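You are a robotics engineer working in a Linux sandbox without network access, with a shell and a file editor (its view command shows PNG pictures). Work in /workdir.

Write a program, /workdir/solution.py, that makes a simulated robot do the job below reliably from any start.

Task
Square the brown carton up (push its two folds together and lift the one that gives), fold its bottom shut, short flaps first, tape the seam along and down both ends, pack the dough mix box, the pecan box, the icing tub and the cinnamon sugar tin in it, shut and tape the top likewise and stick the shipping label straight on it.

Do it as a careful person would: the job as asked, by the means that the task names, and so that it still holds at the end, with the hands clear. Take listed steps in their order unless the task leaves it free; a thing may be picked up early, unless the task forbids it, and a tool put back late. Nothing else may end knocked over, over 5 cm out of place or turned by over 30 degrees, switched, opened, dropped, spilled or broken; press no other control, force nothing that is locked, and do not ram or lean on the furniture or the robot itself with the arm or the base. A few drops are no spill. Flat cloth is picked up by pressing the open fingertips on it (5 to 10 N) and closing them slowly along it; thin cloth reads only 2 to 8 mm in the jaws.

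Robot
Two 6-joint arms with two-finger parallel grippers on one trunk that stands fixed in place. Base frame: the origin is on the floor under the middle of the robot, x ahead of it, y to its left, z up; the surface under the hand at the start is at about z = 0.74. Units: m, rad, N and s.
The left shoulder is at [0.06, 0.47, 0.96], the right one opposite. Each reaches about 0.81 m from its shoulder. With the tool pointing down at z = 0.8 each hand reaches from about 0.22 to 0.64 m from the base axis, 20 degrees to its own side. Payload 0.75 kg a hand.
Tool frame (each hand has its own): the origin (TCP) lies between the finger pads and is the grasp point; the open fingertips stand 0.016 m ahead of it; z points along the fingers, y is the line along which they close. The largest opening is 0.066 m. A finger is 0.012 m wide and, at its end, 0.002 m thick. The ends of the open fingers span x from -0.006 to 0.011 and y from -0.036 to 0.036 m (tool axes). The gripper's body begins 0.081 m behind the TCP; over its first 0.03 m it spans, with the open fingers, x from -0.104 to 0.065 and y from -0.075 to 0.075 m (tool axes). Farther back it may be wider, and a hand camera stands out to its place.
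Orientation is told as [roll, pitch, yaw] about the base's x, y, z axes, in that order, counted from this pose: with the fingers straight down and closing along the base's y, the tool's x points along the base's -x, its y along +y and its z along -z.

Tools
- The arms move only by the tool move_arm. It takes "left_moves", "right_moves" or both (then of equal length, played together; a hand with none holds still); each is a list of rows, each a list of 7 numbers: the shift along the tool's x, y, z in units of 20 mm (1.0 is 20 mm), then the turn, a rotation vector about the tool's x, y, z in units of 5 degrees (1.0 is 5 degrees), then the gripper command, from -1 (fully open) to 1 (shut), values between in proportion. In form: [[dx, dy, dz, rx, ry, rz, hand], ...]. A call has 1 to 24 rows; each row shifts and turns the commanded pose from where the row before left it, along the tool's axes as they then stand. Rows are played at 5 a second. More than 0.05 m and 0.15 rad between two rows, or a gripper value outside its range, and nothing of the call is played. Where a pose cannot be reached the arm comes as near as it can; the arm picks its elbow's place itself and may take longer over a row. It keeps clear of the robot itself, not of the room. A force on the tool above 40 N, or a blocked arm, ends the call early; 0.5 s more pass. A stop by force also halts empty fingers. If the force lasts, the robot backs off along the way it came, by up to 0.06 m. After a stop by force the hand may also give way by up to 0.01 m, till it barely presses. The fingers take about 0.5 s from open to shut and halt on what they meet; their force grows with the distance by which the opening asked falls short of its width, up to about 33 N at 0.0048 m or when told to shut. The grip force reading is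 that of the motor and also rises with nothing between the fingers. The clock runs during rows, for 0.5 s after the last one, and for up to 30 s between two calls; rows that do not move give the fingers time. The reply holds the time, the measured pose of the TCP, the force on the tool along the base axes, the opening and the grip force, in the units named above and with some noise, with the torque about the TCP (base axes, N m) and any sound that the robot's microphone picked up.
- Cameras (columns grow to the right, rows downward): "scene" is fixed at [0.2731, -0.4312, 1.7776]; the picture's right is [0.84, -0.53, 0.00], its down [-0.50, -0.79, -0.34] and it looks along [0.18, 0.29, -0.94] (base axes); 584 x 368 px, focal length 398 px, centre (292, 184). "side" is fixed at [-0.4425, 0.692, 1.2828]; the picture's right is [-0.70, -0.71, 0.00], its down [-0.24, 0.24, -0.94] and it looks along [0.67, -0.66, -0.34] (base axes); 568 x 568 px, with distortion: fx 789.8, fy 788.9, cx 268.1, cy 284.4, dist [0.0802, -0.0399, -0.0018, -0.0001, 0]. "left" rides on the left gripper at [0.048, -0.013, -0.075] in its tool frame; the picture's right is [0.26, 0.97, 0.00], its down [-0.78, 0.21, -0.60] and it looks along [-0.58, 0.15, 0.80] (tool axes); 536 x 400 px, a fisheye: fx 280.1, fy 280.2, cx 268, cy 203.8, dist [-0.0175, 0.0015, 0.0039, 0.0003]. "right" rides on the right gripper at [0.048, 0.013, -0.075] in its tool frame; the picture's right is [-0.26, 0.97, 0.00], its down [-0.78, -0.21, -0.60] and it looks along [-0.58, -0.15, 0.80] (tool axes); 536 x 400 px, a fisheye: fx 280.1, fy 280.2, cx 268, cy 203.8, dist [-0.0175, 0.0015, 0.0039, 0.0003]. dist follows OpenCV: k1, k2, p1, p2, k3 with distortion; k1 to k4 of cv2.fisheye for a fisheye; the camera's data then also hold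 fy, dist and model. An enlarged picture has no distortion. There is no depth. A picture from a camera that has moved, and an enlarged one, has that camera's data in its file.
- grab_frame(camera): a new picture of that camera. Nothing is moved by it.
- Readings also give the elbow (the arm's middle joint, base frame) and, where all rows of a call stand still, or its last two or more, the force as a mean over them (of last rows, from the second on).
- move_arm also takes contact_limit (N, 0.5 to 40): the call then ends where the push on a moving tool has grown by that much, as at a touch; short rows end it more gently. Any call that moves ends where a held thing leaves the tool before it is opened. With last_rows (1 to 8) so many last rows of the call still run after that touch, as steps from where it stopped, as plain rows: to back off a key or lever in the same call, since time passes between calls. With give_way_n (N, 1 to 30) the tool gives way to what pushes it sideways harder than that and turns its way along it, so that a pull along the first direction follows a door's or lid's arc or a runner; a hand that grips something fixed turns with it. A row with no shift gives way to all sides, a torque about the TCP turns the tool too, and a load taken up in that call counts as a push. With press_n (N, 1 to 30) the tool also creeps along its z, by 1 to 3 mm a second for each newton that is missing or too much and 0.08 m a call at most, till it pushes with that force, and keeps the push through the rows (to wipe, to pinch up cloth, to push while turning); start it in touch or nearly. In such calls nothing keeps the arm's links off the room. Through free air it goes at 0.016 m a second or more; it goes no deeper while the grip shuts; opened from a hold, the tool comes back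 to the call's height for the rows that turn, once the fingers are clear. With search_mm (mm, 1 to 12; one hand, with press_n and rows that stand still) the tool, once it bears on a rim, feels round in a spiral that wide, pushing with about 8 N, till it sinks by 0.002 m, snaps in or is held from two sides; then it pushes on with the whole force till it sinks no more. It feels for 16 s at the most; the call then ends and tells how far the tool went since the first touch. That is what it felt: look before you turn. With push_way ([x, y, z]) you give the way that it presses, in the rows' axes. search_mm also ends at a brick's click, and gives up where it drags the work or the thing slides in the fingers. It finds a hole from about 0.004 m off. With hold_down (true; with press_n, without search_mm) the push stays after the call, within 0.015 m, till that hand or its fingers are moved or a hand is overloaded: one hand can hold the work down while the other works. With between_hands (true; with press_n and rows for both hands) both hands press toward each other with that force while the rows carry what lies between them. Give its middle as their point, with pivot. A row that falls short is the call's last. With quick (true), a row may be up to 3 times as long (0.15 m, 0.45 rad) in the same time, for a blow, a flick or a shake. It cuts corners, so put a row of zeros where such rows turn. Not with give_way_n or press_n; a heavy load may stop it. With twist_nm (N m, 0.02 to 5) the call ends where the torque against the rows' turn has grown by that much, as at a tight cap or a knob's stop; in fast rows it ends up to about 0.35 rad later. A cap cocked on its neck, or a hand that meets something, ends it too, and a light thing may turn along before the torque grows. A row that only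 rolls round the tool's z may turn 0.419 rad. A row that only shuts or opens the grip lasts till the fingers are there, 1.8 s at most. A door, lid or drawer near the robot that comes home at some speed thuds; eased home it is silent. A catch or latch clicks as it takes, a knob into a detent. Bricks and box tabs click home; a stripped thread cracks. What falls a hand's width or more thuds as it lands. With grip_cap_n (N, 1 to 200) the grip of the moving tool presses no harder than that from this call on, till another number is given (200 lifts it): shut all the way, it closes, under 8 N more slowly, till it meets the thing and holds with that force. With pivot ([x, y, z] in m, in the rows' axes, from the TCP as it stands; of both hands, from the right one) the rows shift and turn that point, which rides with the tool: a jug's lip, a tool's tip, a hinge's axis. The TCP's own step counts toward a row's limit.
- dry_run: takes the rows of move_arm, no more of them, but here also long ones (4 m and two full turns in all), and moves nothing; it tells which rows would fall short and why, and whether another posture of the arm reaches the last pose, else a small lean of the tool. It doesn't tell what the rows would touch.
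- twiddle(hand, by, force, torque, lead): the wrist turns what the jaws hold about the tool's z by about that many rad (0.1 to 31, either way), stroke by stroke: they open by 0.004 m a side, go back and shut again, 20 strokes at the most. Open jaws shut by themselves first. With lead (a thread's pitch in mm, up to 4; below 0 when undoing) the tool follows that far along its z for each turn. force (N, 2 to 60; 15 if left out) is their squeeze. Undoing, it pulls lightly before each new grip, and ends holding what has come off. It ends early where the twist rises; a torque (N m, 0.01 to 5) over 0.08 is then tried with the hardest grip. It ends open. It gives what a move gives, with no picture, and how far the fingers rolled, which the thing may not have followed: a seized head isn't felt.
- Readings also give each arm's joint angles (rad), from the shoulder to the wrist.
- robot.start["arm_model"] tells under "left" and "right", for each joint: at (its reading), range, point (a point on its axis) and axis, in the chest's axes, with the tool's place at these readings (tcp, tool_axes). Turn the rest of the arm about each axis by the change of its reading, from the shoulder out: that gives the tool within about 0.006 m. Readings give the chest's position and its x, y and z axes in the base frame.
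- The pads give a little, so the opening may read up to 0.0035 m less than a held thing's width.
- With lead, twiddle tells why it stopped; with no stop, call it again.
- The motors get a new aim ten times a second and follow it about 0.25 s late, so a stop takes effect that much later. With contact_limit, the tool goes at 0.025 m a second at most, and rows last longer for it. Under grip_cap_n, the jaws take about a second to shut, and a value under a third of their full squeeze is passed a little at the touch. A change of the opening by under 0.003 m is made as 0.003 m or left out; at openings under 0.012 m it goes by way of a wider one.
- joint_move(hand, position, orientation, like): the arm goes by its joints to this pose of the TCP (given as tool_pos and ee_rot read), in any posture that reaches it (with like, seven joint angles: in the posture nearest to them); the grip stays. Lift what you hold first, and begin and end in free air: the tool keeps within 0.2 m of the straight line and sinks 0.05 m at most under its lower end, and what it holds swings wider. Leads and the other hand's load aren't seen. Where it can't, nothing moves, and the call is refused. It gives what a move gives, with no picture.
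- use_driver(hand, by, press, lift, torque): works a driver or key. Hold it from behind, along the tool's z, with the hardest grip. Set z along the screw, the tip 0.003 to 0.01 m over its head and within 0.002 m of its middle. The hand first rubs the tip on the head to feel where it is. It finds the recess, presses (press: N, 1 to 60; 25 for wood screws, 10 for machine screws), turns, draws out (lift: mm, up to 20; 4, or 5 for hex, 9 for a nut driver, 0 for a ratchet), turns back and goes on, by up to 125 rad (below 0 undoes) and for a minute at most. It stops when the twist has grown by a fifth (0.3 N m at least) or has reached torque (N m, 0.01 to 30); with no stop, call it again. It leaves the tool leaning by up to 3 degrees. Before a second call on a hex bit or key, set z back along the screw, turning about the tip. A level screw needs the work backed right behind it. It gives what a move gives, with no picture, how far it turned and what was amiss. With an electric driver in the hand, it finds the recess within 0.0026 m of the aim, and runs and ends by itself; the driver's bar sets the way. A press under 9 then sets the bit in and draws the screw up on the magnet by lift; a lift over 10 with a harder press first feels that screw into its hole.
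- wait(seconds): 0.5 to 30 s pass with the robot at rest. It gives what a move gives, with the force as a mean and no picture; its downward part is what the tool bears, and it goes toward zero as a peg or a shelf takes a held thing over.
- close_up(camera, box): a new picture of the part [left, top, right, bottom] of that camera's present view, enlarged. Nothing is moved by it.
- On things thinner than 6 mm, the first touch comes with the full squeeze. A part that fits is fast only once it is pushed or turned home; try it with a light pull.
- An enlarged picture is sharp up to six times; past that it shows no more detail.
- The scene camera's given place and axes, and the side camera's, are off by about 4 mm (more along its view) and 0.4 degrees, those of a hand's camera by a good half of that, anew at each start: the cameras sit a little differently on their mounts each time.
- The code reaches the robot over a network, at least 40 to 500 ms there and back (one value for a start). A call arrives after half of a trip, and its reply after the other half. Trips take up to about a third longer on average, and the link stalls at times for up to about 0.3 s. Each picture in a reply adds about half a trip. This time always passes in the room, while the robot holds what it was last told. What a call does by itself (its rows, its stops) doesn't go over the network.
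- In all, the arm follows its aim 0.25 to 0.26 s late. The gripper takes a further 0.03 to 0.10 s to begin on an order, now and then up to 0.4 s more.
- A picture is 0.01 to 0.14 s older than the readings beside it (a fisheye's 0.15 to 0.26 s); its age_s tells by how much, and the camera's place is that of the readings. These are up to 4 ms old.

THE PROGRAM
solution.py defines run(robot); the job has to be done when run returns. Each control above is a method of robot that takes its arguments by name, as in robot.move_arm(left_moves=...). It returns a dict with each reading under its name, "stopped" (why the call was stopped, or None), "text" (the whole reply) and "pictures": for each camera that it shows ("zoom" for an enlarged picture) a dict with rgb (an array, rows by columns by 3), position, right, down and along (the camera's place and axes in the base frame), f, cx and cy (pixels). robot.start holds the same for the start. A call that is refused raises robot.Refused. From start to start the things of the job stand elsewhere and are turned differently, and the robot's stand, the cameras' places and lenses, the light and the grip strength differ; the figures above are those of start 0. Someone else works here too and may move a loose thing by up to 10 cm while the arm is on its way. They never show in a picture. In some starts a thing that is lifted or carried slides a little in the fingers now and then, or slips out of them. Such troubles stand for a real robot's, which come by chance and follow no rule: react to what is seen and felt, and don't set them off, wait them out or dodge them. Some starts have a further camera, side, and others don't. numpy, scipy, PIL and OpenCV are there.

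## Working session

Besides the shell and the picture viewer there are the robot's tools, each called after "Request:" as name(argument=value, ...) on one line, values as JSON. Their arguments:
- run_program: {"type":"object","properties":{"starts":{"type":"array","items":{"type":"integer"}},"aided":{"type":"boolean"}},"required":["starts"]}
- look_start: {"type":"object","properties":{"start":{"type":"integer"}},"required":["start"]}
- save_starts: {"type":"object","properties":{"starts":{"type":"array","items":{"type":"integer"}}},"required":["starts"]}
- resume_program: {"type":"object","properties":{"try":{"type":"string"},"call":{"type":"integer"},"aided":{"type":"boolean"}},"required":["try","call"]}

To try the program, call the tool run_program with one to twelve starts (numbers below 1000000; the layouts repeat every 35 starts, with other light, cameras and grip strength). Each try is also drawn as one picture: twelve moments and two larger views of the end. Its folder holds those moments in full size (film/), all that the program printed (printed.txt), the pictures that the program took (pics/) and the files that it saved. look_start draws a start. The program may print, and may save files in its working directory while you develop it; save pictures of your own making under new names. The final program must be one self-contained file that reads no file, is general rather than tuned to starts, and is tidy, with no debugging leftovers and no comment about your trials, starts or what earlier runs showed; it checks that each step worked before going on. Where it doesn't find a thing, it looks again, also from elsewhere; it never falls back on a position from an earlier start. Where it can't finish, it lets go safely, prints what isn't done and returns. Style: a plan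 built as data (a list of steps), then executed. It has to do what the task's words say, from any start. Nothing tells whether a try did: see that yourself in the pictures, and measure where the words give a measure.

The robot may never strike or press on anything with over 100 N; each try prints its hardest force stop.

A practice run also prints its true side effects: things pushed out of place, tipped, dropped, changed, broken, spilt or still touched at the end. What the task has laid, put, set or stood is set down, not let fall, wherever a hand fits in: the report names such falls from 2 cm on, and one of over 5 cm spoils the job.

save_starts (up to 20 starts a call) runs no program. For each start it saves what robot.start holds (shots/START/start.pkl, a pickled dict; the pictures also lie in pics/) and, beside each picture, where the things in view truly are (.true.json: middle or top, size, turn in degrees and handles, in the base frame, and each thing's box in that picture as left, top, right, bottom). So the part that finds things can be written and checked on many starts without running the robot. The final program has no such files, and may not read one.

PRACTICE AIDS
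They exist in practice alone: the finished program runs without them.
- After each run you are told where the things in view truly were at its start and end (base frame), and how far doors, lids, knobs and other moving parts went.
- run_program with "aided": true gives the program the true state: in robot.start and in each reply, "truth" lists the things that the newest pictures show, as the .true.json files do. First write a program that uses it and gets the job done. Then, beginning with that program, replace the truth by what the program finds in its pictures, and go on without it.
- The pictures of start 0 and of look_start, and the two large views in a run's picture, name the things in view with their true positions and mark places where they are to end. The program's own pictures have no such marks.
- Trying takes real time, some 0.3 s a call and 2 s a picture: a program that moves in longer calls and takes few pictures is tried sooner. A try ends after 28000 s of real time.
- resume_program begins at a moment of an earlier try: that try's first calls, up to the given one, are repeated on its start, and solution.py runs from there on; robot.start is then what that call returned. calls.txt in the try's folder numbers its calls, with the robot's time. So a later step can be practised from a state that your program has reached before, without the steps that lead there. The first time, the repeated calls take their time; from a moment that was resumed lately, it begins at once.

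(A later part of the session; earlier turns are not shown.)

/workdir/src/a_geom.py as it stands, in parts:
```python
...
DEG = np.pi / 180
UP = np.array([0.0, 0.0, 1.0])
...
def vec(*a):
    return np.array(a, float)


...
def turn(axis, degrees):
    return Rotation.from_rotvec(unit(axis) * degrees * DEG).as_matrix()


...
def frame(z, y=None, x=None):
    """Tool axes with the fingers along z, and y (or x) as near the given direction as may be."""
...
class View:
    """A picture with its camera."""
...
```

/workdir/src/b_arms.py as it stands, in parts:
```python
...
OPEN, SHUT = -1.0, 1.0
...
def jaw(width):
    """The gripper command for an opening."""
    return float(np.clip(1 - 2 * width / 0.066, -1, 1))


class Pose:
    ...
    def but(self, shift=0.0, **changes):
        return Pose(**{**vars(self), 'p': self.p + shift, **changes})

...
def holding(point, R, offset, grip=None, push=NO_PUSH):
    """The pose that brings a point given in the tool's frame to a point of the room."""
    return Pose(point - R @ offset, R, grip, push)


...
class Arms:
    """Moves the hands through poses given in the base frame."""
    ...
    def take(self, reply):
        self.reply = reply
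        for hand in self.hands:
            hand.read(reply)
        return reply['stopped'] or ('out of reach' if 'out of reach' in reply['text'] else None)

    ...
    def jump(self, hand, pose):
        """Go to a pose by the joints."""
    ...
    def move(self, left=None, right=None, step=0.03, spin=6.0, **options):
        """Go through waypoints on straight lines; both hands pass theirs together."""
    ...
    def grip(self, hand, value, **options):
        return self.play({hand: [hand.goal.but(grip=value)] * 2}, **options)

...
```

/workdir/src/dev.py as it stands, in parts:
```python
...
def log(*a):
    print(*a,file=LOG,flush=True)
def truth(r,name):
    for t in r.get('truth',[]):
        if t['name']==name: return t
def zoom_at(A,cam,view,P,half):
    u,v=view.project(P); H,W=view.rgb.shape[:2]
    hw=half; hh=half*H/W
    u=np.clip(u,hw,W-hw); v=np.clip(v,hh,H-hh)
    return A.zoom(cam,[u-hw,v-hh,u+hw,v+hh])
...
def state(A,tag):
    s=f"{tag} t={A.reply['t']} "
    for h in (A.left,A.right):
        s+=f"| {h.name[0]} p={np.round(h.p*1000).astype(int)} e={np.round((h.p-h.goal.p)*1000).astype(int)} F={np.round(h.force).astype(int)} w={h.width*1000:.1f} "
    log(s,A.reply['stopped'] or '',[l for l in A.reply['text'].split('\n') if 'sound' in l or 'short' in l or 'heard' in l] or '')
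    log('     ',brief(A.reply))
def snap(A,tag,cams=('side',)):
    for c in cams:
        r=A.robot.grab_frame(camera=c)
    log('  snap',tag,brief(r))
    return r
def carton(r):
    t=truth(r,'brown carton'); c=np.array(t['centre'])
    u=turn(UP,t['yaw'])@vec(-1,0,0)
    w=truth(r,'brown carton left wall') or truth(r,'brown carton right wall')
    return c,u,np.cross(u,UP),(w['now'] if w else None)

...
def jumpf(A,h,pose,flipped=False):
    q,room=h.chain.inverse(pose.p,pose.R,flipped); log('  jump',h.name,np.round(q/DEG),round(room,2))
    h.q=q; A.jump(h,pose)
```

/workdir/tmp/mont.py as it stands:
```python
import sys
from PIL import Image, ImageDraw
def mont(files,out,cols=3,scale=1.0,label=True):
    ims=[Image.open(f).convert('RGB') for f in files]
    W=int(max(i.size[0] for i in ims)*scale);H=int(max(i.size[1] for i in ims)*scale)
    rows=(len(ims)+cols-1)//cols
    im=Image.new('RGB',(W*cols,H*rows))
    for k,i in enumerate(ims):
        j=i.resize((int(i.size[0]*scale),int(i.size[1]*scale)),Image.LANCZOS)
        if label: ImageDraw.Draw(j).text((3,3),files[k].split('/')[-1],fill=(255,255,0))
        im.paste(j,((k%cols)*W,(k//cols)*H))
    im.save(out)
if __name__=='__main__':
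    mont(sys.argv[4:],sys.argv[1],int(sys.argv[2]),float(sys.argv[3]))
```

View /workdir/tmp/a.png

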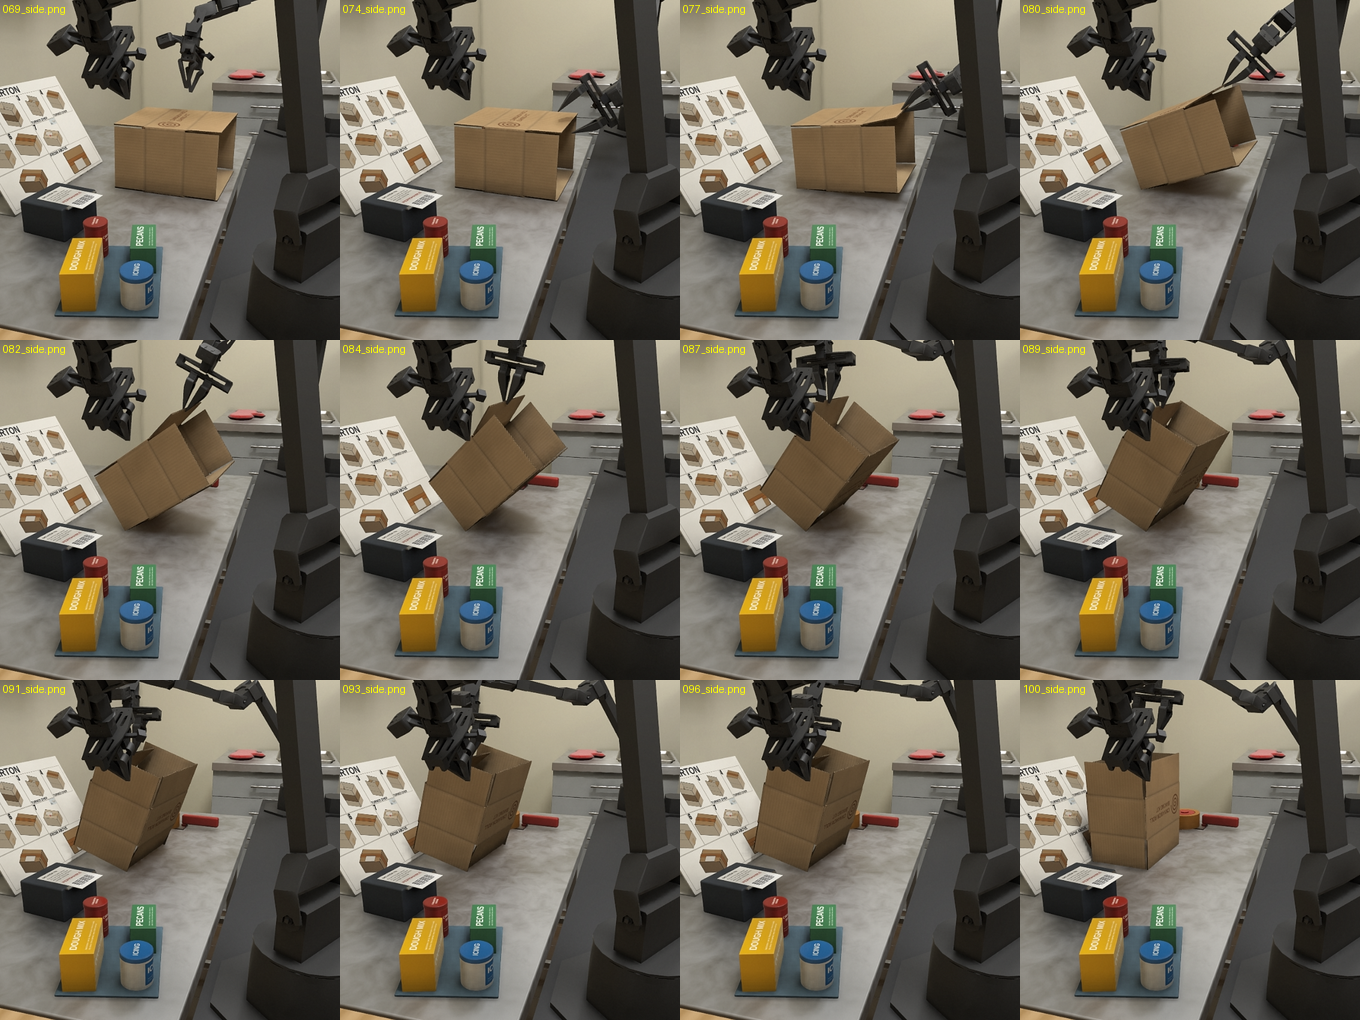

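```bash
cd /workdir; cat > src/exp16.py <<'E'
def run(robot):
    A=Arms(robot); L,R=A.left,A.right
    A.jump(L,L.goal); A.jump(R,R.goal)
    r=snap(A,'',('scene','side')); S=View(r['pictures']['side'])
    c,u,v,g=carton(r); c[2]=0.74
    def P(a,b,w): return c+a*u+b*v+w*UP
    def pose(p,al,grip): return holding(p,turn(u,al)@frame(turn(UP,15)@v,y=-UP),vec(0.004,0,0.016),grip)
    def see(t): state(A,t+' ff=%g'%A.reply['right_finger_force']); zoom_at(A,'side',S,R.p,70)
    A.move(right=R.goal.but(vec(-0.05,0,0.08)),left=L.goal.but(vec(0,0.2,0.05)))
    p0=P(-0.01,-0.10,0.175)
    jumpf(A,R,pose(p0-0.06*v+0.12*UP,25,OPEN))
    A.move(right=[pose(p0-0.055*v+0.02*UP,25,OPEN),pose(p0,25,OPEN)],step=0.015); see('around')
    p1=P(-0.01,-0.096,0.195)
    A.move(right=pose(p1,25,SHUT),step=0.005); A.grip(R,SHUT); see('pinch')
    p2=vec(0.45,-0.15,0.74+0.325)
    for s in (0.25,0.5,0.75,1.0):
        p=p1+(p2-p1)*s; p[2]=0.74+np.interp(s,[0,0.25,0.5,0.75,1],[0.195,0.27,0.32,0.345,0.35])
        A.move(right=pose(p,25+75*s,SHUT),step=0.012,spin=4); see('s%g'%s)
    for dx,z,al in ((0.0,0.31,100),(0.02,0.28,97),(0.04,0.262,93),(0.045,0.245,90)):
        A.move(right=pose(vec(0.45+dx,-0.15,0.74+z),al,SHUT),step=0.008,spin=4); see('down%g'%z)
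    A.grip(R,jaw(0.04)); A.move(right=R.goal.but(0.08*UP)); see('off'); r=snap(A,'',('scene','side'))
E
cat src/a_geom.py src/b_arms.py src/c_room.py src/dev.py src/exp16.py > solution.py
```

```text
(no output)
```

Request:
resume_program(try="026_start24", call=52, aided=true)

```text
start 24: the program ran to its end; ended at 100 s after 32 calls; force stops 0; side effects: none; picture: runs/033_start24/film.png
truly, at the start (base frame, m): brown carton middle [0.382, -0.01, 0.742], turned -92.0 degrees; dough mix box middle [0.395, 0.377, 0.779], turned -72.0 degrees; brown carton inside top [0.332, -0.008, 0.828], turned -92.0 degrees; pecan box middle [0.33, 0.262, 0.771], turned -72.0 degrees; icing tub middle [0.302, 0.378, 0.774], turned -75.0 degrees; cinnamon sugar tin middle [0.424, 0.265, 0.78], turned -75.0 degrees; shipping label middle [0.524, 0.175, 0.815], turned -99.0 degrees; brown carton left wall middle [0.383, 0.026, 0.749], turned to 2.0 degrees (shut 90.0, open 0.0); brown carton left bottom flap middle [0.288, 0.029, 0.749], turned to 0.0 degrees (shut 90.0, open 0.0); brown carton front bottom flap middle [0.283, -0.006, 0.742], turned to 0.0 degrees (shut 90.0, open 0.0); packing board middle [0.361, 0.323, 0.742], turned -75.0 degrees; brown carton back wall middle [0.375, -0.179, 0.752], turned to 178.0 degrees (shut 90.0, open 0.0); brown carton back bottom flap middle [0.277, -0.176, 0.752], turned to 0.0 degrees (shut 90.0, open 0.0); brown carton left top flap middle [0.478, 0.022, 0.749], turned to 0.0 degrees (shut 90.0, open 0.0); brown carton front top flap middle [0.481, -0.013, 0.742], turned to 0.0 degrees (shut 90.0, open 0.0); brown carton back top flap middle [0.474, -0.183, 0.752], turned to 0.0 degrees (shut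 90.0, open 0.0)
truly, at the end (base frame, m): brown carton middle [0.308, -0.166, 0.881], turned -88.0 degrees; dough mix box middle [0.395, 0.377, 0.779], turned -72.0 degrees; brown carton inside top [0.394, -0.163, 0.931], turned -88.0 degrees; pecan box middle [0.33, 0.262, 0.771], turned -72.0 degrees; icing tub middle [0.302, 0.378, 0.774], turned -75.0 degrees; cinnamon sugar tin middle [0.424, 0.265, 0.78], turned -75.0 degrees; shipping label middle [0.524, 0.175, 0.815], turned -99.0 degrees; brown carton back bottom flap middle [0.481, -0.179, 0.98], turned to -0.5 degrees (shut 90.0, open 0.0); brown carton left bottom flap middle [0.389, -0.051, 0.976], turned to -0.0 degrees (shut 90.0, open 0.0); brown carton back wall middle [0.481, -0.179, 0.881], turned to 96.7 degrees (shut 90.0, open 0.0); brown carton right bottom flap middle [0.399, -0.294, 0.976], turned to 0.0 degrees (shut 90.0, open 0.0); brown carton front bottom flap middle [0.308, -0.166, 0.98], turned to 0.1 degrees (shut 90.0, open 0.0); brown carton left wall middle [0.389, -0.051, 0.881], turned to 83.3 degrees (shut 90.0, open 0.0); brown carton right wall middle [0.399, -0.294, 0.881], turned to 83.3 degrees (shut 90.0, open 0.0); brown carton back top flap middle [0.48, -0.179, 0.783], turned to 1.2 degrees (shut 90.0, open 0.0); brown carton left top flap middle [0.389, -0.051, 0.787], turned to 0.0 degrees (shut 90.0, open 0.0)
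truly, parts that move: brown carton left wall turns from 90 (shut) to 0 (open) degrees: 2 at the start, 2 to 86.5 on the way, 83.3 at the end; brown carton left bottom flap turns from 90 (shut) to 0 (open) degrees: 0 at the start, 0 to 0 on the way, -0 at the end; brown carton front bottom flap turns from 90 (shut) to 0 (open) degrees: 0 at the start, 0 to 0.1 on the way, 0.1 at the end; brown carton back wall turns from 90 (shut) to 0 (open) degrees: 178 at the start, 93.5 to 178 on the way, 96.7 at the end; brown carton back bottom flap turns from 90 (shut) to 0 (open) degrees: 0 at the start, -14.2 to 9.1 on the way, -0.5 at the end; brown carton left top flap turns from 90 (shut) to 0 (open) degrees: 0 at the start, 0 to 0 on the way, 0 at the end; brown carton front top flap turns from 90 (shut) to 0 (open) degrees: 0 at the start, 0 to 0.3 on the way, 0.3 at the end; brown carton back top flap turns from 90 (shut) to 0 (open) degrees: 0 at the start, 0 to 7.2 on the way, 1.2 at the end
```

```bash
cd /workdir; sed -i 's/| sed .s\/  \*\/ \/g.;/| sed "s\/  *\/ \/g; s\/| l p=[^|]*|\/${HIDEL:+|}${HIDEL:-\&}\/";/' tmp/show.sh; cat tmp/show.sh; HIDEL=' ' tmp/show.sh zoom 11 4 0.6
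```

```text
#!/bin/bash
# show.sh cam n cols scale [run]
cd /workdir; d=${5:-$(ls -dt runs/* | head -1)}; date +%T; cat $d/log.txt | awk '/^     /{printf " %s\n",$0;next} /\| r p=/{printf "%s",$0;next} {print}' | sed "s/  */ /g; s/| l p=[^|]*|/${HIDEL:+|}${HIDEL:-&}/"; echo
[ "$2" -gt 0 ] && python3 tmp/mont.py tmp/a.png $3 $4 $(ls $d/pics/*$1.png | tail -$2)
14:25:19
 snap BOX[0.38, -0.181, 0.742] yaw-93.0 tilt0 lw=86.5 rw=86.5
 jump right [ 98. -14. 133. -71. 74. 31.] 0.79
around ff=0 t=81.0 |  r p=[ 263 -186 922] e=[-2 0 1] F=[-1 3 4] w=65.9 BOX[0.38, -0.181, 0.742] yaw-93.0 tilt0 lw=86.5 rw=86.5
pinch ff=33 t=83.6 |  r p=[ 269 -186 943] e=[0 0 1] F=[ 0 -1 -5] w=3.8 BOX[0.379, -0.179, 0.744] yaw-93.0 tilt2 Kbf=-14.2 lw=85.5 rw=85.5
s0.25 ff=33 t=85.9 |  r p=[ 311 -179 1022] e=[-2 -2 1] F=[-1 1 -5] w=3.0 BOX[0.341, -0.174, 0.801] yaw-93.0 tilt26 Kbf=-9.6 lw=84.7 rw=84.7
s0.5 ff=33.3 t=87.8 |  r p=[ 358 -170 1071] e=[-1 -2 -3] F=[-6 -7 -6] w=2.4 BOX[0.287, -0.171, 0.865] yaw-92.0 tilt56 Kbf=-3 lw=83.2 rw=83.2
s0.75 ff=32.3 t=89.4 |  r p=[ 407 -161 1098] e=[ 1 -2 -3] F=[-10 -8 -7] w=2.4 BOX[0.274, -0.163, 0.921] yaw-92.0 tilt74 Kbf=-3 lw=83.2 rw=83.2
s1 ff=32.7 t=91.1 |  r p=[ 452 -151 1106] e=[-1 -1 -1] F=[-15 -9 -10] w=2.4 BOX[0.269, -0.144, 0.978] yaw-92.0 tilt93 Kbf=-3 lw=83.2 rw=83.2
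down0.31 ff=33.3 t=92.8 |  r p=[ 453 -151 1063] e=[ 0 -1 -3] F=[21 14 8] w=2.4 BOX[0.27, -0.148, 0.934] yaw-91.0 tilt93 Kbf=-3 lw=83.2 rw=83.2
down0.28 ff=33 t=94.4 |  r p=[ 473 -151 1031] e=[ 1 -1 -5] F=[8 4 5] w=2.4 BOX[0.296, -0.151, 0.894] yaw-91.0 tilt90 Kbf=-3 lw=83.2 rw=83.2
down0.262 ff=33.6 t=96.0 |  r p=[ 497 -156 1024] e=[ 6 -6 5] F=[ 2 -1 10] w=2.4 BOX[0.32, -0.152, 0.901] yaw-91.0 tilt95 Kbf=4.5 Ktf=4.1 lw=83.2 rw=83.2
down0.245 ff=33 t=97.2 |  r p=[ 501 -158 1021] e=[ 6 -8 19] F=[13 3 16] w=2.7 BOX[0.328, -0.153, 0.902] yaw-91.0 tilt96 Kbf=9 Ktf=7.2 lw=83.2 rw=83.2
off ff=0.1 t=99.7 |  r p=[ 494 -150 1080] e=[-1 0 -2] F=[-17 -11 -9] w=39.7 BOX[0.308, -0.166, 0.881] yaw-88.0 tilt90 lw=83.3 rw=83.3
 snap BOX[0.308, -0.166, 0.881] yaw-88.0 tilt90 lw=83.3 rw=83.3
```

View /workdir/tmp/a.png

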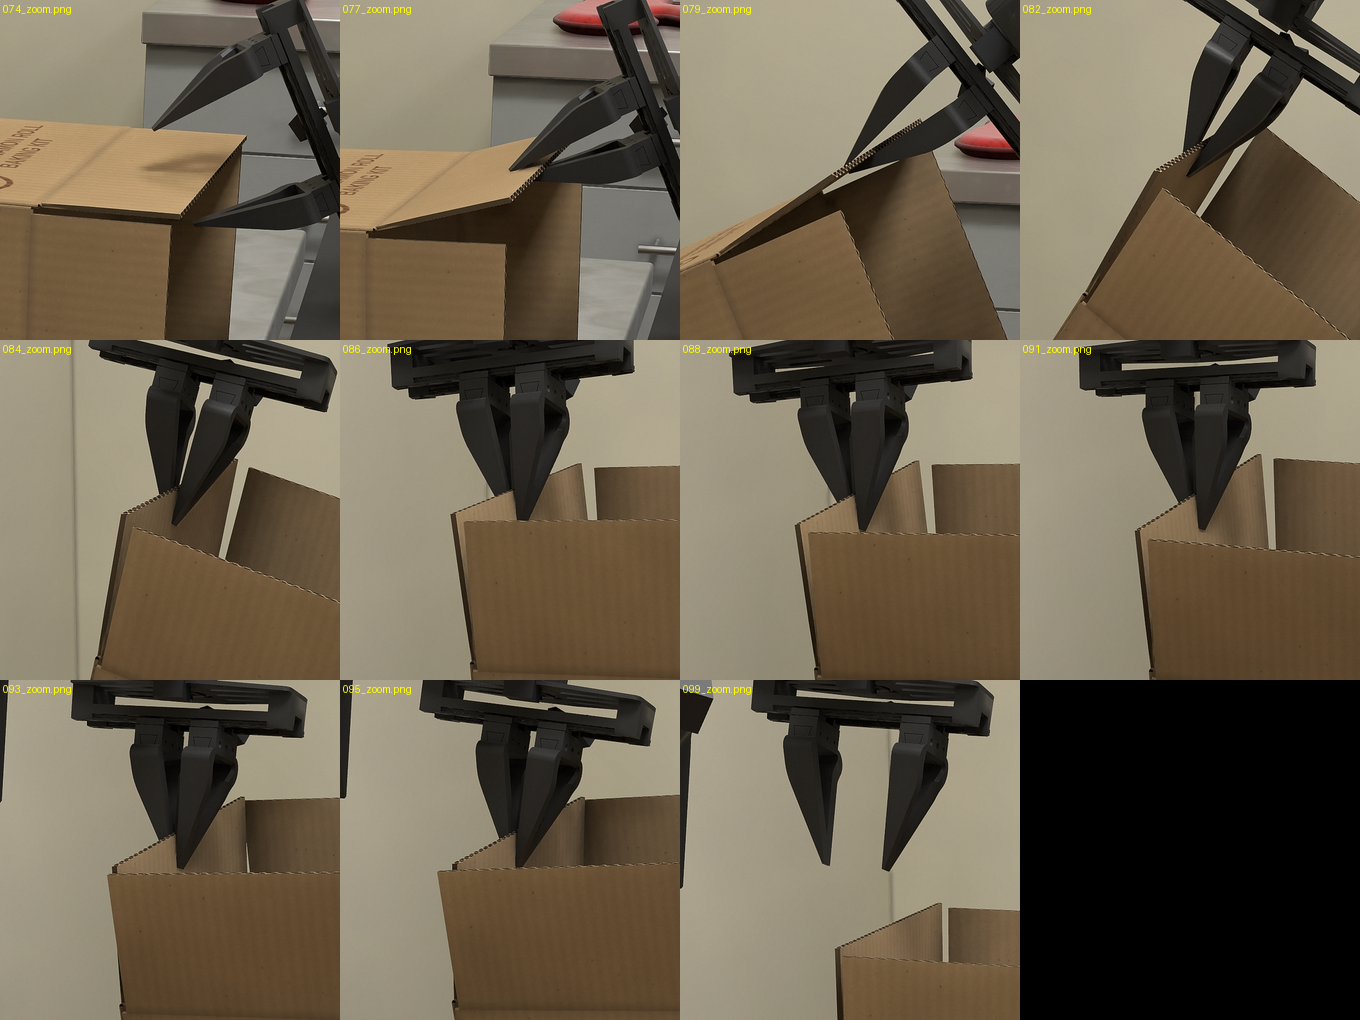

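```bash
cd /workdir; tail -2 runs/033_start24/calls.txt
cat >> src/dev.py <<'E'
def standing(r):
    t=truth(r,'brown carton'); u=turn(UP,t['yaw'])@vec(-1,0,0); v=np.cross(u,UP)
    if u[1]<0: u,v=-u,-v
    g=truth(r,'brown carton left wall') or truth(r,'brown carton right wall')
    g=g['now'] if g else 90
    c=np.array(t['centre']); i=np.array(truth(r,'brown carton inside')['top']); s=np.sign((i-c)@v)
    c=c+s*0.086*v-0.086*np.cos(g*DEG)*u; c[2]=t['foot_top_z'][1]
    return c,u,v
E
cat > src/exp17.py <<'E'
def run(robot):
    A=Arms(robot); L,R=A.left,A.right
    A.jump(L,L.goal); A.jump(R,R.goal)
    r=snap(A,'',('scene','side')); S=View(r['pictures']['side'])
    c,u,v=standing(r); log(c,u)
    def see(t): state(A,t); zoom_at(A,'side',S,c,130)
    def fl(o,dist,a,r=0.05,off=0.002,tilt=30,dz=-0.004):
        d=UP*np.cos(a*DEG)-o*np.sin(a*DEG); n=o*np.cos(a*DEG)+UP*np.sin(a*DEG)
        return holding(c+o*dist+dz*UP+r*d+off*n,frame(-UP*np.cos(tilt*DEG)-o*np.sin(tilt*DEG),x=o),vec(0.004,0,0.016),SHUT)
    A.grip(R,SHUT)
    jumpf(A,R,fl(-u,0.122,0,off=0.03).but(0.09*UP))
    A.move(right=fl(-u,0.122,0,off=0.03)); see('beside')
    a0=0
    for a in (30,60,90,110,125,140):
        A.move(right=[fl(-u,0.122,x) for x in np.linspace(a0,a,6)],step=0.01); see('to %d'%a)
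        a0=max(a-45,-10)
        A.move(right=[fl(-u,0.122,x,off=0.006) for x in np.linspace(a,a0,6)],step=0.01); see('  back')
        A.take(robot.wait(seconds=3)); state(A,'  waited')
    A.move(right=R.goal.but(0.1*UP)); snap(A,'',('scene','side'))
E
cat src/a_geom.py src/b_arms.py src/c_room.py src/dev.py src/exp17.py > solution.py
```

```text
83 99.8 s grab_frame
84 99.9 s grab_frame
```

Request:
resume_program(try="033_start24", call=84, aided=true)

```text
start 24: the program ran to its end; ended at 157 s after 41 calls; force stops 0; side effects: none; picture: runs/034_start24/film.png
truly, at the start (base frame, m): brown carton middle [0.382, -0.01, 0.742], turned -92.0 degrees; dough mix box middle [0.395, 0.377, 0.779], turned -72.0 degrees; brown carton inside top [0.332, -0.008, 0.828], turned -92.0 degrees; pecan box middle [0.33, 0.262, 0.771], turned -72.0 degrees; icing tub middle [0.302, 0.378, 0.774], turned -75.0 degrees; cinnamon sugar tin middle [0.424, 0.265, 0.78], turned -75.0 degrees; shipping label middle [0.524, 0.175, 0.815], turned -99.0 degrees; brown carton left wall middle [0.383, 0.026, 0.749], turned to 2.0 degrees (shut 90.0, open 0.0); brown carton left bottom flap middle [0.288, 0.029, 0.749], turned to 0.0 degrees (shut 90.0, open 0.0); brown carton front bottom flap middle [0.283, -0.006, 0.742], turned to 0.0 degrees (shut 90.0, open 0.0); packing board middle [0.361, 0.323, 0.742], turned -75.0 degrees; brown carton back wall middle [0.375, -0.179, 0.752], turned to 178.0 degrees (shut 90.0, open 0.0); brown carton back bottom flap middle [0.277, -0.176, 0.752], turned to 0.0 degrees (shut 90.0, open 0.0); brown carton left top flap middle [0.478, 0.022, 0.749], turned to 0.0 degrees (shut 90.0, open 0.0); brown carton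 front top flap middle [0.481, -0.013, 0.742], turned to 0.0 degrees (shut 90.0, open 0.0); brown carton back top flap middle [0.474, -0.183, 0.752], turned to 0.0 degrees (shut 90.0, open 0.0)
truly, at the end (base frame, m): brown carton middle [0.314, -0.11, 0.881], turned -86.0 degrees; dough mix box middle [0.395, 0.377, 0.779], turned -72.0 degrees; brown carton inside top [0.4, -0.104, 0.931], turned -86.0 degrees; pecan box middle [0.33, 0.262, 0.771], turned -72.0 degrees; icing tub middle [0.302, 0.378, 0.774], turned -75.0 degrees; cinnamon sugar tin middle [0.424, 0.265, 0.78], turned -75.0 degrees; shipping label middle [0.524, 0.175, 0.815], turned -99.0 degrees; brown carton right bottom flap middle [0.409, -0.235, 0.976], turned to 1.4 degrees (shut 90.0, open 0.0); brown carton right wall middle [0.409, -0.236, 0.881], turned to 82.7 degrees (shut 90.0, open 0.0); brown carton back bottom flap middle [0.487, -0.118, 0.98], turned to -0.5 degrees (shut 90.0, open 0.0); brown carton front bottom flap middle [0.314, -0.11, 0.98], turned to 0.1 degrees (shut 90.0, open 0.0); brown carton back wall middle [0.487, -0.119, 0.881], turned to 97.3 degrees (shut 90.0, open 0.0); brown carton right top flap middle [0.409, -0.236, 0.787], turned to -0.0 degrees (shut 90.0, open 0.0); brown carton left bottom flap middle [0.392, 0.007, 0.976], turned to -0.0 degrees (shut 90.0, open 0.0); brown carton left wall middle [0.392, 0.007, 0.881], turned to 82.7 degrees (shut 90.0, open 0.0); brown carton back top flap middle [0.486, -0.119, 0.783], turned to 1.2 degrees (shut 90.0, open 0.0)
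truly, parts that move: brown carton left wall turns from 90 (shut) to 0 (open) degrees: 2 at the start, 2 to 86.5 on the way, 82.7 at the end; brown carton left bottom flap turns from 90 (shut) to 0 (open) degrees: 0 at the start, 0 to 0 on the way, -0 at the end; brown carton front bottom flap turns from 90 (shut) to 0 (open) degrees: 0 at the start, 0 to 0.1 on the way, 0.1 at the end; brown carton back wall turns from 90 (shut) to 0 (open) degrees: 178 at the start, 93.5 to 178 on the way, 97.3 at the end; brown carton back bottom flap turns from 90 (shut) to 0 (open) degrees: 0 at the start, -14.2 to 9.1 on the way, -0.5 at the end; brown carton left top flap turns from 90 (shut) to 0 (open) degrees: 0 at the start, 0 to 0 on the way, 0 at the end; brown carton front top flap turns from 90 (shut) to 0 (open) degrees: 0 at the start, 0 to 1.1 on the way, 1 at the end; brown carton back top flap turns from 90 (shut) to 0 (open) degrees: 0 at the start, 0 to 7.2 on the way, 1.2 at the end
```

```bash
cd /workdir; HIDEL=' ' tmp/show.sh zoom 12 4 0.6
```

```text
14:27:23
 snap BOX[0.308, -0.166, 0.881] yaw-88.0 tilt90 lw=83.3 rw=83.3
[ 0.3943 -0.173 0.937 ] [-0.0349 0.9994 0. ]
 jump right [ 7. -3. 93. 30. 88. -86.] 0.67
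beside t=105.8 |  r p=[ 400 -329 1000] e=[1 1 1] F=[2 0 5] w=0.0 BOX[0.308, -0.166, 0.881] yaw-88.0 tilt90 rw=83.3
to 30 t=108.1 |  r p=[ 398 -277 994] e=[ 0 -1 1] F=[-5 -3 1] w=0.0 BOX[0.311, -0.141, 0.881] yaw-86.0 tilt90 rw=83.3
 back t=110.0 |  r p=[ 399 -314 998] e=[-1 0 1] F=[10 3 0] w=0.0 BOX[0.311, -0.14, 0.881] yaw-86.0 tilt90 rw=83.3
 waited t=113.6 |  r p=[ 398 -314 998] e=[-1 0 1] F=[10 2 0] w=0.0 BOX[0.311, -0.14, 0.881] yaw-86.0 tilt90 rw=83.3
to 60 t=116.4 |  r p=[ 399 -259 976] e=[ 2 -1 0] F=[2 0 5] w=0.0 BOX[0.313, -0.123, 0.881] yaw-86.0 tilt90 rw=83.2
 back t=118.3 |  r p=[ 399 -292 1000] e=[1 0 1] F=[10 3 -1] w=0.0 BOX[0.313, -0.123, 0.881] yaw-86.0 tilt90 rw=83.2
 waited t=121.9 |  r p=[ 399 -293 1000] e=[0 0 1] F=[ 7 1 -1] w=0.0 BOX[0.313, -0.123, 0.881] yaw-86.0 tilt90 rw=83.2
to 90 t=124.7 |  r p=[ 397 -252 952] e=[ 0 -2 1] F=[ 3 -1 5] w=0.0 BOX[0.313, -0.115, 0.881] yaw-86.0 tilt90 rw=82.8
 back t=126.5 |  r p=[ 397 -270 988] e=[-1 -1 -1] F=[ 1 0 -7] w=0.0 BOX[0.313, -0.115, 0.881] yaw-86.0 tilt90 rw=82.8
 waited t=130.2 |  r p=[ 397 -270 989] e=[-1 -1 1] F=[ 1 2 -6] w=0.0 BOX[0.313, -0.115, 0.881] yaw-86.0 tilt90 rw=82.8
to 110 t=133.0 |  r p=[ 399 -251 935] e=[2 0 1] F=[2 2 5] w=0.0 BOX[0.313, -0.113, 0.881] yaw-86.0 tilt90 rw=82.7
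 back t=134.8 |  r p=[ 397 -256 973] e=[-1 1 -3] F=[-1 1 -6] w=0.0 BOX[0.313, -0.113, 0.881] yaw-86.0 tilt90 rw=82.7
 waited t=138.5 |  r p=[ 397 -256 975] e=[0 1 0] F=[ 4 2 -4] w=0.0 BOX[0.313, -0.113, 0.881] yaw-86.0 tilt90 rw=82.7
to 125 t=141.3 |  r p=[ 398 -257 922] e=[1 1 0] F=[3 1 4] w=0.0 BOX[0.313, -0.113, 0.881] yaw-86.0 tilt90 lw=82.7 rw=82.7
 back t=143.1 |  r p=[ 396 -252 962] e=[-1 0 -1] F=[ 0 1 -8] w=0.0 BOX[0.313, -0.113, 0.881] yaw-86.0 tilt90 rw=82.7
 waited t=146.8 |  r p=[ 397 -252 964] e=[0 0 0] F=[ 0 0 -5] w=0.0 BOX[0.313, -0.113, 0.881] yaw-86.0 tilt90 rw=82.7
to 140 t=149.6 |  r p=[ 398 -266 912] e=[1 0 0] F=[2 1 5] w=0.0 BOX[0.313, -0.113, 0.881] yaw-86.0 tilt90 lw=82.7 rw=82.7
 back t=151.4 |  r p=[ 397 -250 949] e=[ 0 0 -1] F=[ 1 -1 -8] w=0.0 BOX[0.313, -0.112, 0.881] yaw-86.0 tilt90 rw=82.7
 waited t=155.1 |  r p=[ 397 -249 951] e=[0 0 0] F=[ 2 -1 -6] w=0.0 BOX[0.313, -0.112, 0.881] yaw-86.0 tilt90 rw=82.7
 snap BOX[0.314, -0.11, 0.881] yaw-86.0 tilt90 lw=82.7 rw=82.7
```

View /workdir/tmp/a.png

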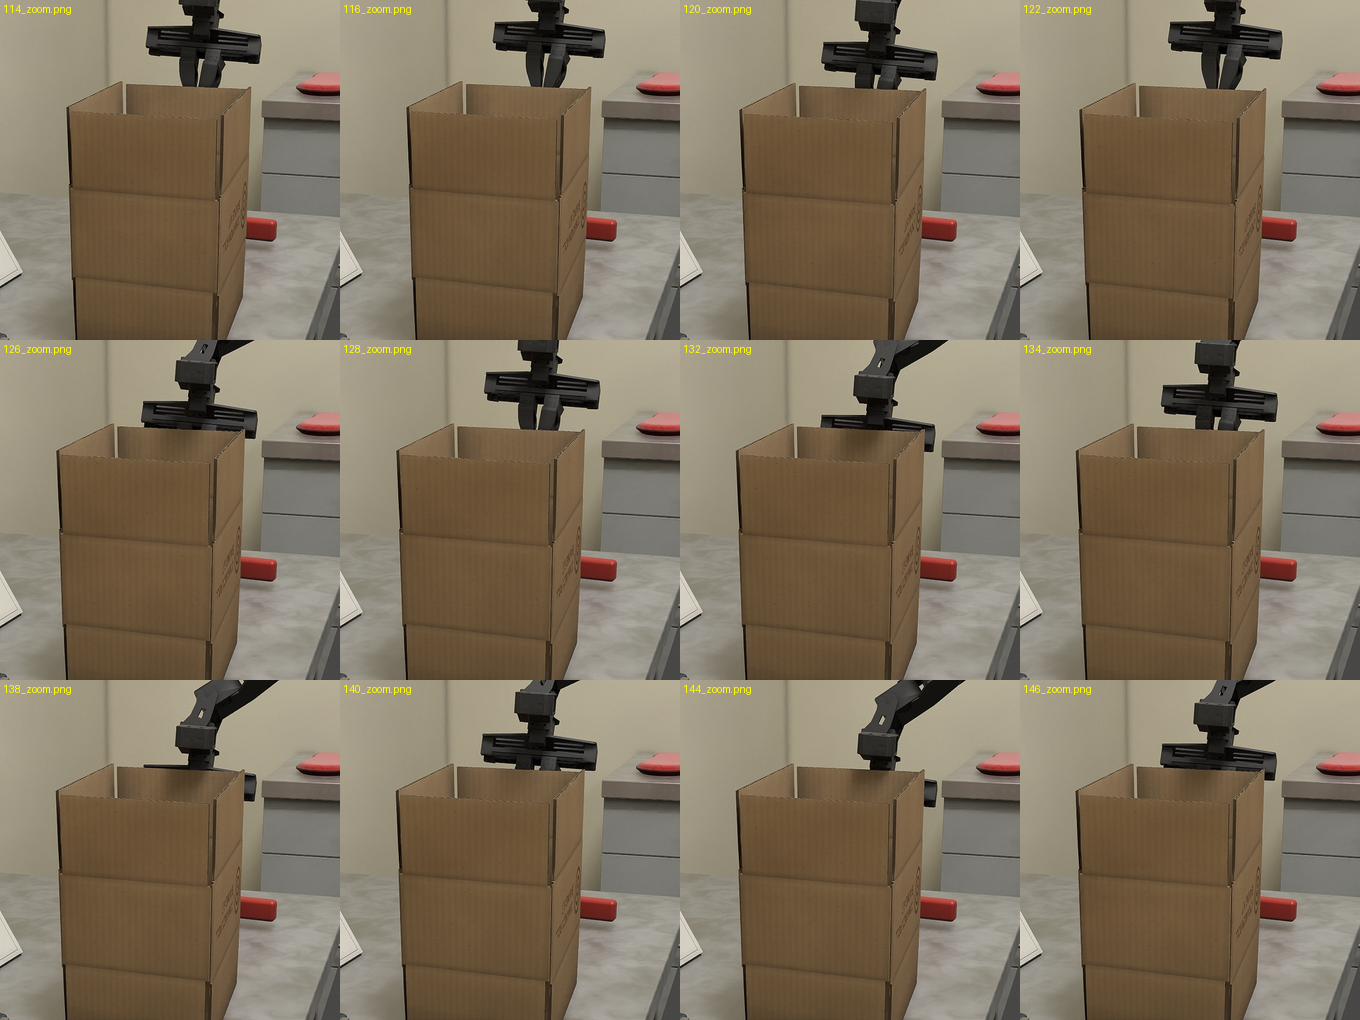

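```bash
cd /workdir; cat > src/exp17.py <<'E'
def run(robot):
    A=Arms(robot); L,R=A.left,A.right
    A.jump(L,L.goal); A.jump(R,R.goal)
    r=snap(A,'',('scene','side')); S=View(r['pictures']['side'])
    c,u,v=standing(r); log(c,u)
    def see(t): state(A,t); snap(A,'',('scene',))
    def fl(o,dist,a,r=0.055,off=0.002,tilt=30,dz=-0.004):
        d=UP*np.cos(a*DEG)-o*np.sin(a*DEG); n=o*np.cos(a*DEG)+UP*np.sin(a*DEG)
        return holding(c+o*dist+dz*UP+r*d+off*n,frame(-UP*np.cos(tilt*DEG)-o*np.sin(tilt*DEG),x=o),vec(0.004,0,0.016),SHUT)
    A.grip(R,SHUT)
    jumpf(A,R,fl(-u,0.122,0,off=0.03).but(0.09*UP))
    jumpf(A,L,fl(u,0.122,0,off=0.03).but(0.09*UP))
    A.move(right=fl(-u,0.122,0,off=0.03),left=fl(u,0.122,0,off=0.03)); see('beside')
    a0=0
    def both(a0,a1,**k):
        xs=np.linspace(a0,a1,6)
        A.move(right=[fl(-u,0.122,x,**k) for x in xs],left=[fl(u,0.122,x,**k) for x in xs],step=0.01)
    for a in (30,60,90,110,125,140):
        both(a0,a); see('to %d'%a); zoom_at(A,'side',S,c,130)
        a0=max(a-60,-10)
        both(a,a0,off=0.006); see('  back'); zoom_at(A,'side',S,c,130)
    A.take(robot.wait(seconds=10)); state(A,'  waited')
    A.move(right=R.goal.but(0.1*UP),left=L.goal.but(0.1*UP)); snap(A,'',('scene','side'))
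E
cat src/a_geom.py src/b_arms.py src/c_room.py src/dev.py src/exp17.py > solution.py
```

```text
(no output)
```

Request:
resume_program(try="033_start24", call=84, aided=true)

```text
start 24: the program ran to its end; ended at 155 s after 49 calls; force stops 1, the hardest at 40 N; side effects: kit carton back bottom is still touched; picture: runs/035_start24/film.png
truly, at the start (base frame, m): brown carton middle [0.382, -0.01, 0.742], turned -92.0 degrees; dough mix box middle [0.395, 0.377, 0.779], turned -72.0 degrees; brown carton inside top [0.332, -0.008, 0.828], turned -92.0 degrees; pecan box middle [0.33, 0.262, 0.771], turned -72.0 degrees; icing tub middle [0.302, 0.378, 0.774], turned -75.0 degrees; cinnamon sugar tin middle [0.424, 0.265, 0.78], turned -75.0 degrees; shipping label middle [0.524, 0.175, 0.815], turned -99.0 degrees; brown carton left wall middle [0.383, 0.026, 0.749], turned to 2.0 degrees (shut 90.0, open 0.0); brown carton left bottom flap middle [0.288, 0.029, 0.749], turned to 0.0 degrees (shut 90.0, open 0.0); brown carton front bottom flap middle [0.283, -0.006, 0.742], turned to 0.0 degrees (shut 90.0, open 0.0); packing board middle [0.361, 0.323, 0.742], turned -75.0 degrees; brown carton back wall middle [0.375, -0.179, 0.752], turned to 178.0 degrees (shut 90.0, open 0.0); brown carton back bottom flap middle [0.277, -0.176, 0.752], turned to 0.0 degrees (shut 90.0, open 0.0); brown carton left top flap middle [0.478, 0.022, 0.749], turned to 0.0 degrees (shut 90.0, open 0.0); brown carton front top flap middle [0.481, -0.013, 0.742], turned to 0.0 degrees (shut 90.0, open 0.0); brown carton back top flap middle [0.474, -0.183, 0.752], turned to 0.0 degrees (shut 90.0, open 0.0)
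truly, at the end (base frame, m): brown carton middle [0.368, -0.207, 0.904], turned -1.0 degrees; dough mix box middle [0.395, 0.377, 0.779], turned -72.0 degrees; brown carton inside top [0.384, -0.128, 0.963], turned -1.0 degrees; pecan box middle [0.33, 0.262, 0.771], turned -72.0 degrees; icing tub middle [0.302, 0.378, 0.774], turned -75.0 degrees; cinnamon sugar tin middle [0.424, 0.265, 0.78], turned -75.0 degrees; shipping label middle [0.524, 0.175, 0.815], turned -99.0 degrees; brown carton front bottom flap middle [0.391, -0.22, 0.999], turned to 1.4 degrees (shut 90.0, open 0.0); brown carton left bottom flap middle [0.317, -0.144, 1.024], turned to -0.5 degrees (shut 90.0, open 0.0); brown carton back bottom flap middle [0.48, -0.073, 0.999], turned to 0.2 degrees (shut 90.0, open 0.0); brown carton left wall middle [0.295, -0.131, 0.933], turned to 60.1 degrees (shut 90.0, open 0.0); brown carton back wall middle [0.457, -0.059, 0.904], turned to 119.9 degrees (shut 90.0, open 0.0); brown carton right bottom flap middle [0.552, -0.148, 0.967], turned to 1.0 degrees (shut 90.0, open 0.0); brown carton right wall middle [0.531, -0.135, 0.875], turned to 60.1 degrees (shut 90.0, open 0.0); brown carton left top flap middle [0.273, -0.117, 0.842], turned to -0.3 degrees (shut 90.0, open 0.0); brown carton front top flap middle [0.345, -0.193, 0.809], turned to 0.5 degrees (shut 90.0, open 0.0)
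truly, parts that move: brown carton left wall turns from 90 (shut) to 0 (open) degrees: 2 at the start, 2 to 83.3 on the way, 60.1 at the end; brown carton left bottom flap turns from 90 (shut) to 0 (open) degrees: 0 at the start, -0.5 to 4.8 on the way, -0.5 at the end; brown carton front bottom flap turns from 90 (shut) to 0 (open) degrees: 0 at the start, -1.3 to 1.4 on the way, 1.4 at the end; brown carton back wall turns from 90 (shut) to 0 (open) degrees: 178 at the start, 96.7 to 178 on the way, 119.9 at the end; brown carton back bottom flap turns from 90 (shut) to 0 (open) degrees: 0 at the start, -1.1 to 0.4 on the way, 0.2 at the end; brown carton left top flap turns from 90 (shut) to 0 (open) degrees: 0 at the start, -0.3 to 0 on the way, -0.3 at the end; brown carton front top flap turns from 90 (shut) to 0 (open) degrees: 0 at the start, -0.7 to 1.3 on the way, 0.5 at the end; brown carton back top flap turns from 90 (shut) to 0 (open) degrees: 0 at the start, -0.8 to 1.2 on the way, 0.2 at the end
```

```bash
cd /workdir; tmp/show.sh scene 12 4 0.6 | cut -c1-230
```

```text
14:29:20
 snap BOX[0.308, -0.166, 0.881] yaw-88.0 tilt90 lw=83.3 rw=83.3
[ 0.3943 -0.173 0.937 ] [-0.0349 0.9994 0. ]
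 jump right [ 7. -3. 92. 30. 88. -85.] 0.66
 jump left [ 50. 35. 36. 18. 84. -36.] 0.22
beside t=107.8 | l p=[ 388 -17 1004] e=[0 0 0] F=[ 13 -16 3] w=0.0 | r p=[ 397 -329 1006] e=[-3 0 2] F=[2 0 5] w=0.0 BOX[0.308, -0.166, 0.881] yaw-88.0 tilt90 lw=83.3 rw=83.3
 snap BOX[0.308, -0.166, 0.881] yaw-88.0 tilt90 lw=83.3 rw=83.3
to 30 t=110.1 | l p=[395 -68 995] e=[ 5 4 -2] F=[-14 19 -6] w=0.0 | r p=[ 398 -277 997] e=[ 1 -3 0] F=[-7 -5 -1] w=0.0 BOX[0.314, -0.158, 0.881] yaw-61.0 tilt90 lbf=4.8 lw=51.1 rbf=4.2 rw=51.1
 snap BOX[0.314, -0.158, 0.881] yaw-61.0 tilt90 lbf=4.8 lw=51.1 rbf=4.2 rw=51.1
 back t=112.1 | l p=[ 389 -30 1000] e=[ 0 1 -2] F=[ 13 -17 3] w=0.0 | r p=[ 399 -315 1003] e=[-1 0 1] F=[11 3 0] w=0.0 BOX[0.313, -0.17, 0.881] yaw-65.0 tilt90 lw=62.1 rw=62.1
 snap BOX[0.313, -0.17, 0.881] yaw-65.0 tilt90 lw=62.1 rw=62.1
to 60 t=115.0 | l p=[396 -87 976] e=[ 5 6 -2] F=[-13 20 -5] w=0.0 | r p=[ 400 -256 981] e=[ 3 -3 3] F=[ 3 -1 6] w=0.0 BOX[0.32, -0.157, 0.881] yaw-49.0 tilt90 lbf=2.6 lw=36.6 rbf=2.6 rw=36.6
 snap BOX[0.32, -0.157, 0.881] yaw-49.0 tilt90 lbf=2.6 lw=36.6 rbf=2.6 rw=36.6
 back t=118.0 | l p=[ 390 -39 1002] e=[ 0 1 -2] F=[ 14 -18 4] w=0.0 | r p=[ 399 -307 1003] e=[ 0 -2 -1] F=[12 4 0] w=0.0 BOX[0.317, -0.214, 0.883] yaw-47.0 tilt91 lw=57.8 rw=57.8
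 snap BOX[0.317, -0.214, 0.883] yaw-47.0 tilt91 lw=57.8 rw=57.8
to 90 t=121.0 | l p=[ 392 -101 954] e=[1 1 3] F=[ 3 -4 6] w=0.0 | r p=[ 400 -248 954] e=[ 3 -3 3] F=[ 3 -1 8] w=0.0 BOX[0.312, -0.159, 0.881] yaw-42.0 tilt90 lw=30.6 rw=30.6
 snap BOX[0.312, -0.159, 0.881] yaw-42.0 tilt90 lw=30.5 rw=30.5
 back t=123.9 | l p=[390 -68 997] e=[ 0 1 -2] F=[ 16 -22 3] w=0.0 | r p=[ 398 -277 999] e=[0 0 0] F=[-1 2 -6] w=0.0 BOX[0.318, -0.178, 0.889] yaw-39.0 tilt84 lw=52.1 rw=52.1
 snap BOX[0.318, -0.178, 0.889] yaw-39.0 tilt84 lw=52.1 rw=52.1
to 110 t=126.9 | l p=[393 -98 945] e=[ 2 1 13] F=[ 14 -18 7] w=0.0 | r p=[ 398 -247 933] e=[1 0 1] F=[2 0 5] w=0.0 BOX[0.329, -0.194, 0.881] yaw-29.0 tilt90 lw=37.9 rw=37.9
 snap BOX[0.329, -0.194, 0.881] yaw-29.0 tilt90 lw=37.9 rw=37.9
 back t=129.8 | l p=[389 -84 986] e=[-2 0 -3] F=[ 18 -25 5] w=0.0 | r p=[ 397 -262 988] e=[-1 -1 -1] F=[ 2 2 -6] w=0.0 BOX[0.363, -0.239, 0.883] yaw-21.0 tilt91 lw=55.2 rw=55.2
 snap BOX[0.363, -0.239, 0.883] yaw-21.0 tilt91 lw=55.3 rw=55.3
to 125 t=133.1 | l p=[403 -87 940] e=[0 0 0] F=[-6 7 -3] w=0.0 | r p=[ 402 -237 953] e=[0 0 0] F=[0 0 0] w=0.0 stopped in row 11 (right hand): the force on the tool passed its limit at 40 N (the readings are from after the stop); 
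 snap BOX[0.38, -0.219, 0.882] yaw-13.0 tilt90 lw=46.1 rw=46.1
 back t=136.7 | l p=[391 -94 989] e=[-1 0 12] F=[ 15 -23 3] w=0.0 | r p=[ 396 -252 982] e=[-1 0 5] F=[ 0 0 -7] w=0.0 BOX[0.393, -0.23, 0.896] yaw-2.0 tilt84 lw=52.6 rw=52.6
 snap BOX[0.393, -0.23, 0.896] yaw-2.0 tilt84 lw=52.6 rw=52.6
to 140 t=139.6 | l p=[389 -87 921] e=[-3 -4 13] F=[ 15 -21 -1] w=0.0 | r p=[ 401 -262 916] e=[3 0 8] F=[1 2 4] w=0.0 BOX[0.409, -0.25, 0.881] yaw-6.0 tilt90 lw=59 rw=59
 snap BOX[0.409, -0.25, 0.881] yaw-6.0 tilt90 lw=59 rw=59
 back t=142.6 | l p=[392 -99 981] e=[ 0 0 17] F=[-12 18 -6] w=0.0 | r p=[ 398 -248 969] e=[ 2 -1 5] F=[ 0 0 -7] w=0.0 BOX[0.392, -0.229, 0.895] yaw0.0 tilt84 lw=49 rw=49
 snap BOX[0.392, -0.229, 0.895] yaw0.0 tilt83 lw=49 rw=49
 waited t=153.3 | l p=[392 -99 982] e=[ 1 0 17] F=[-7 10 -2] w=0.0 | r p=[ 400 -248 972] e=[ 3 -1 8] F=[ 3 0 -4] w=0.0 BOX[0.392, -0.228, 0.895] yaw0.0 tilt83 lw=49 rw=49
 snap BOX[0.369, -0.207, 0.904] yaw-1.0 tilt82 lw=60.1 rw=60.1
```

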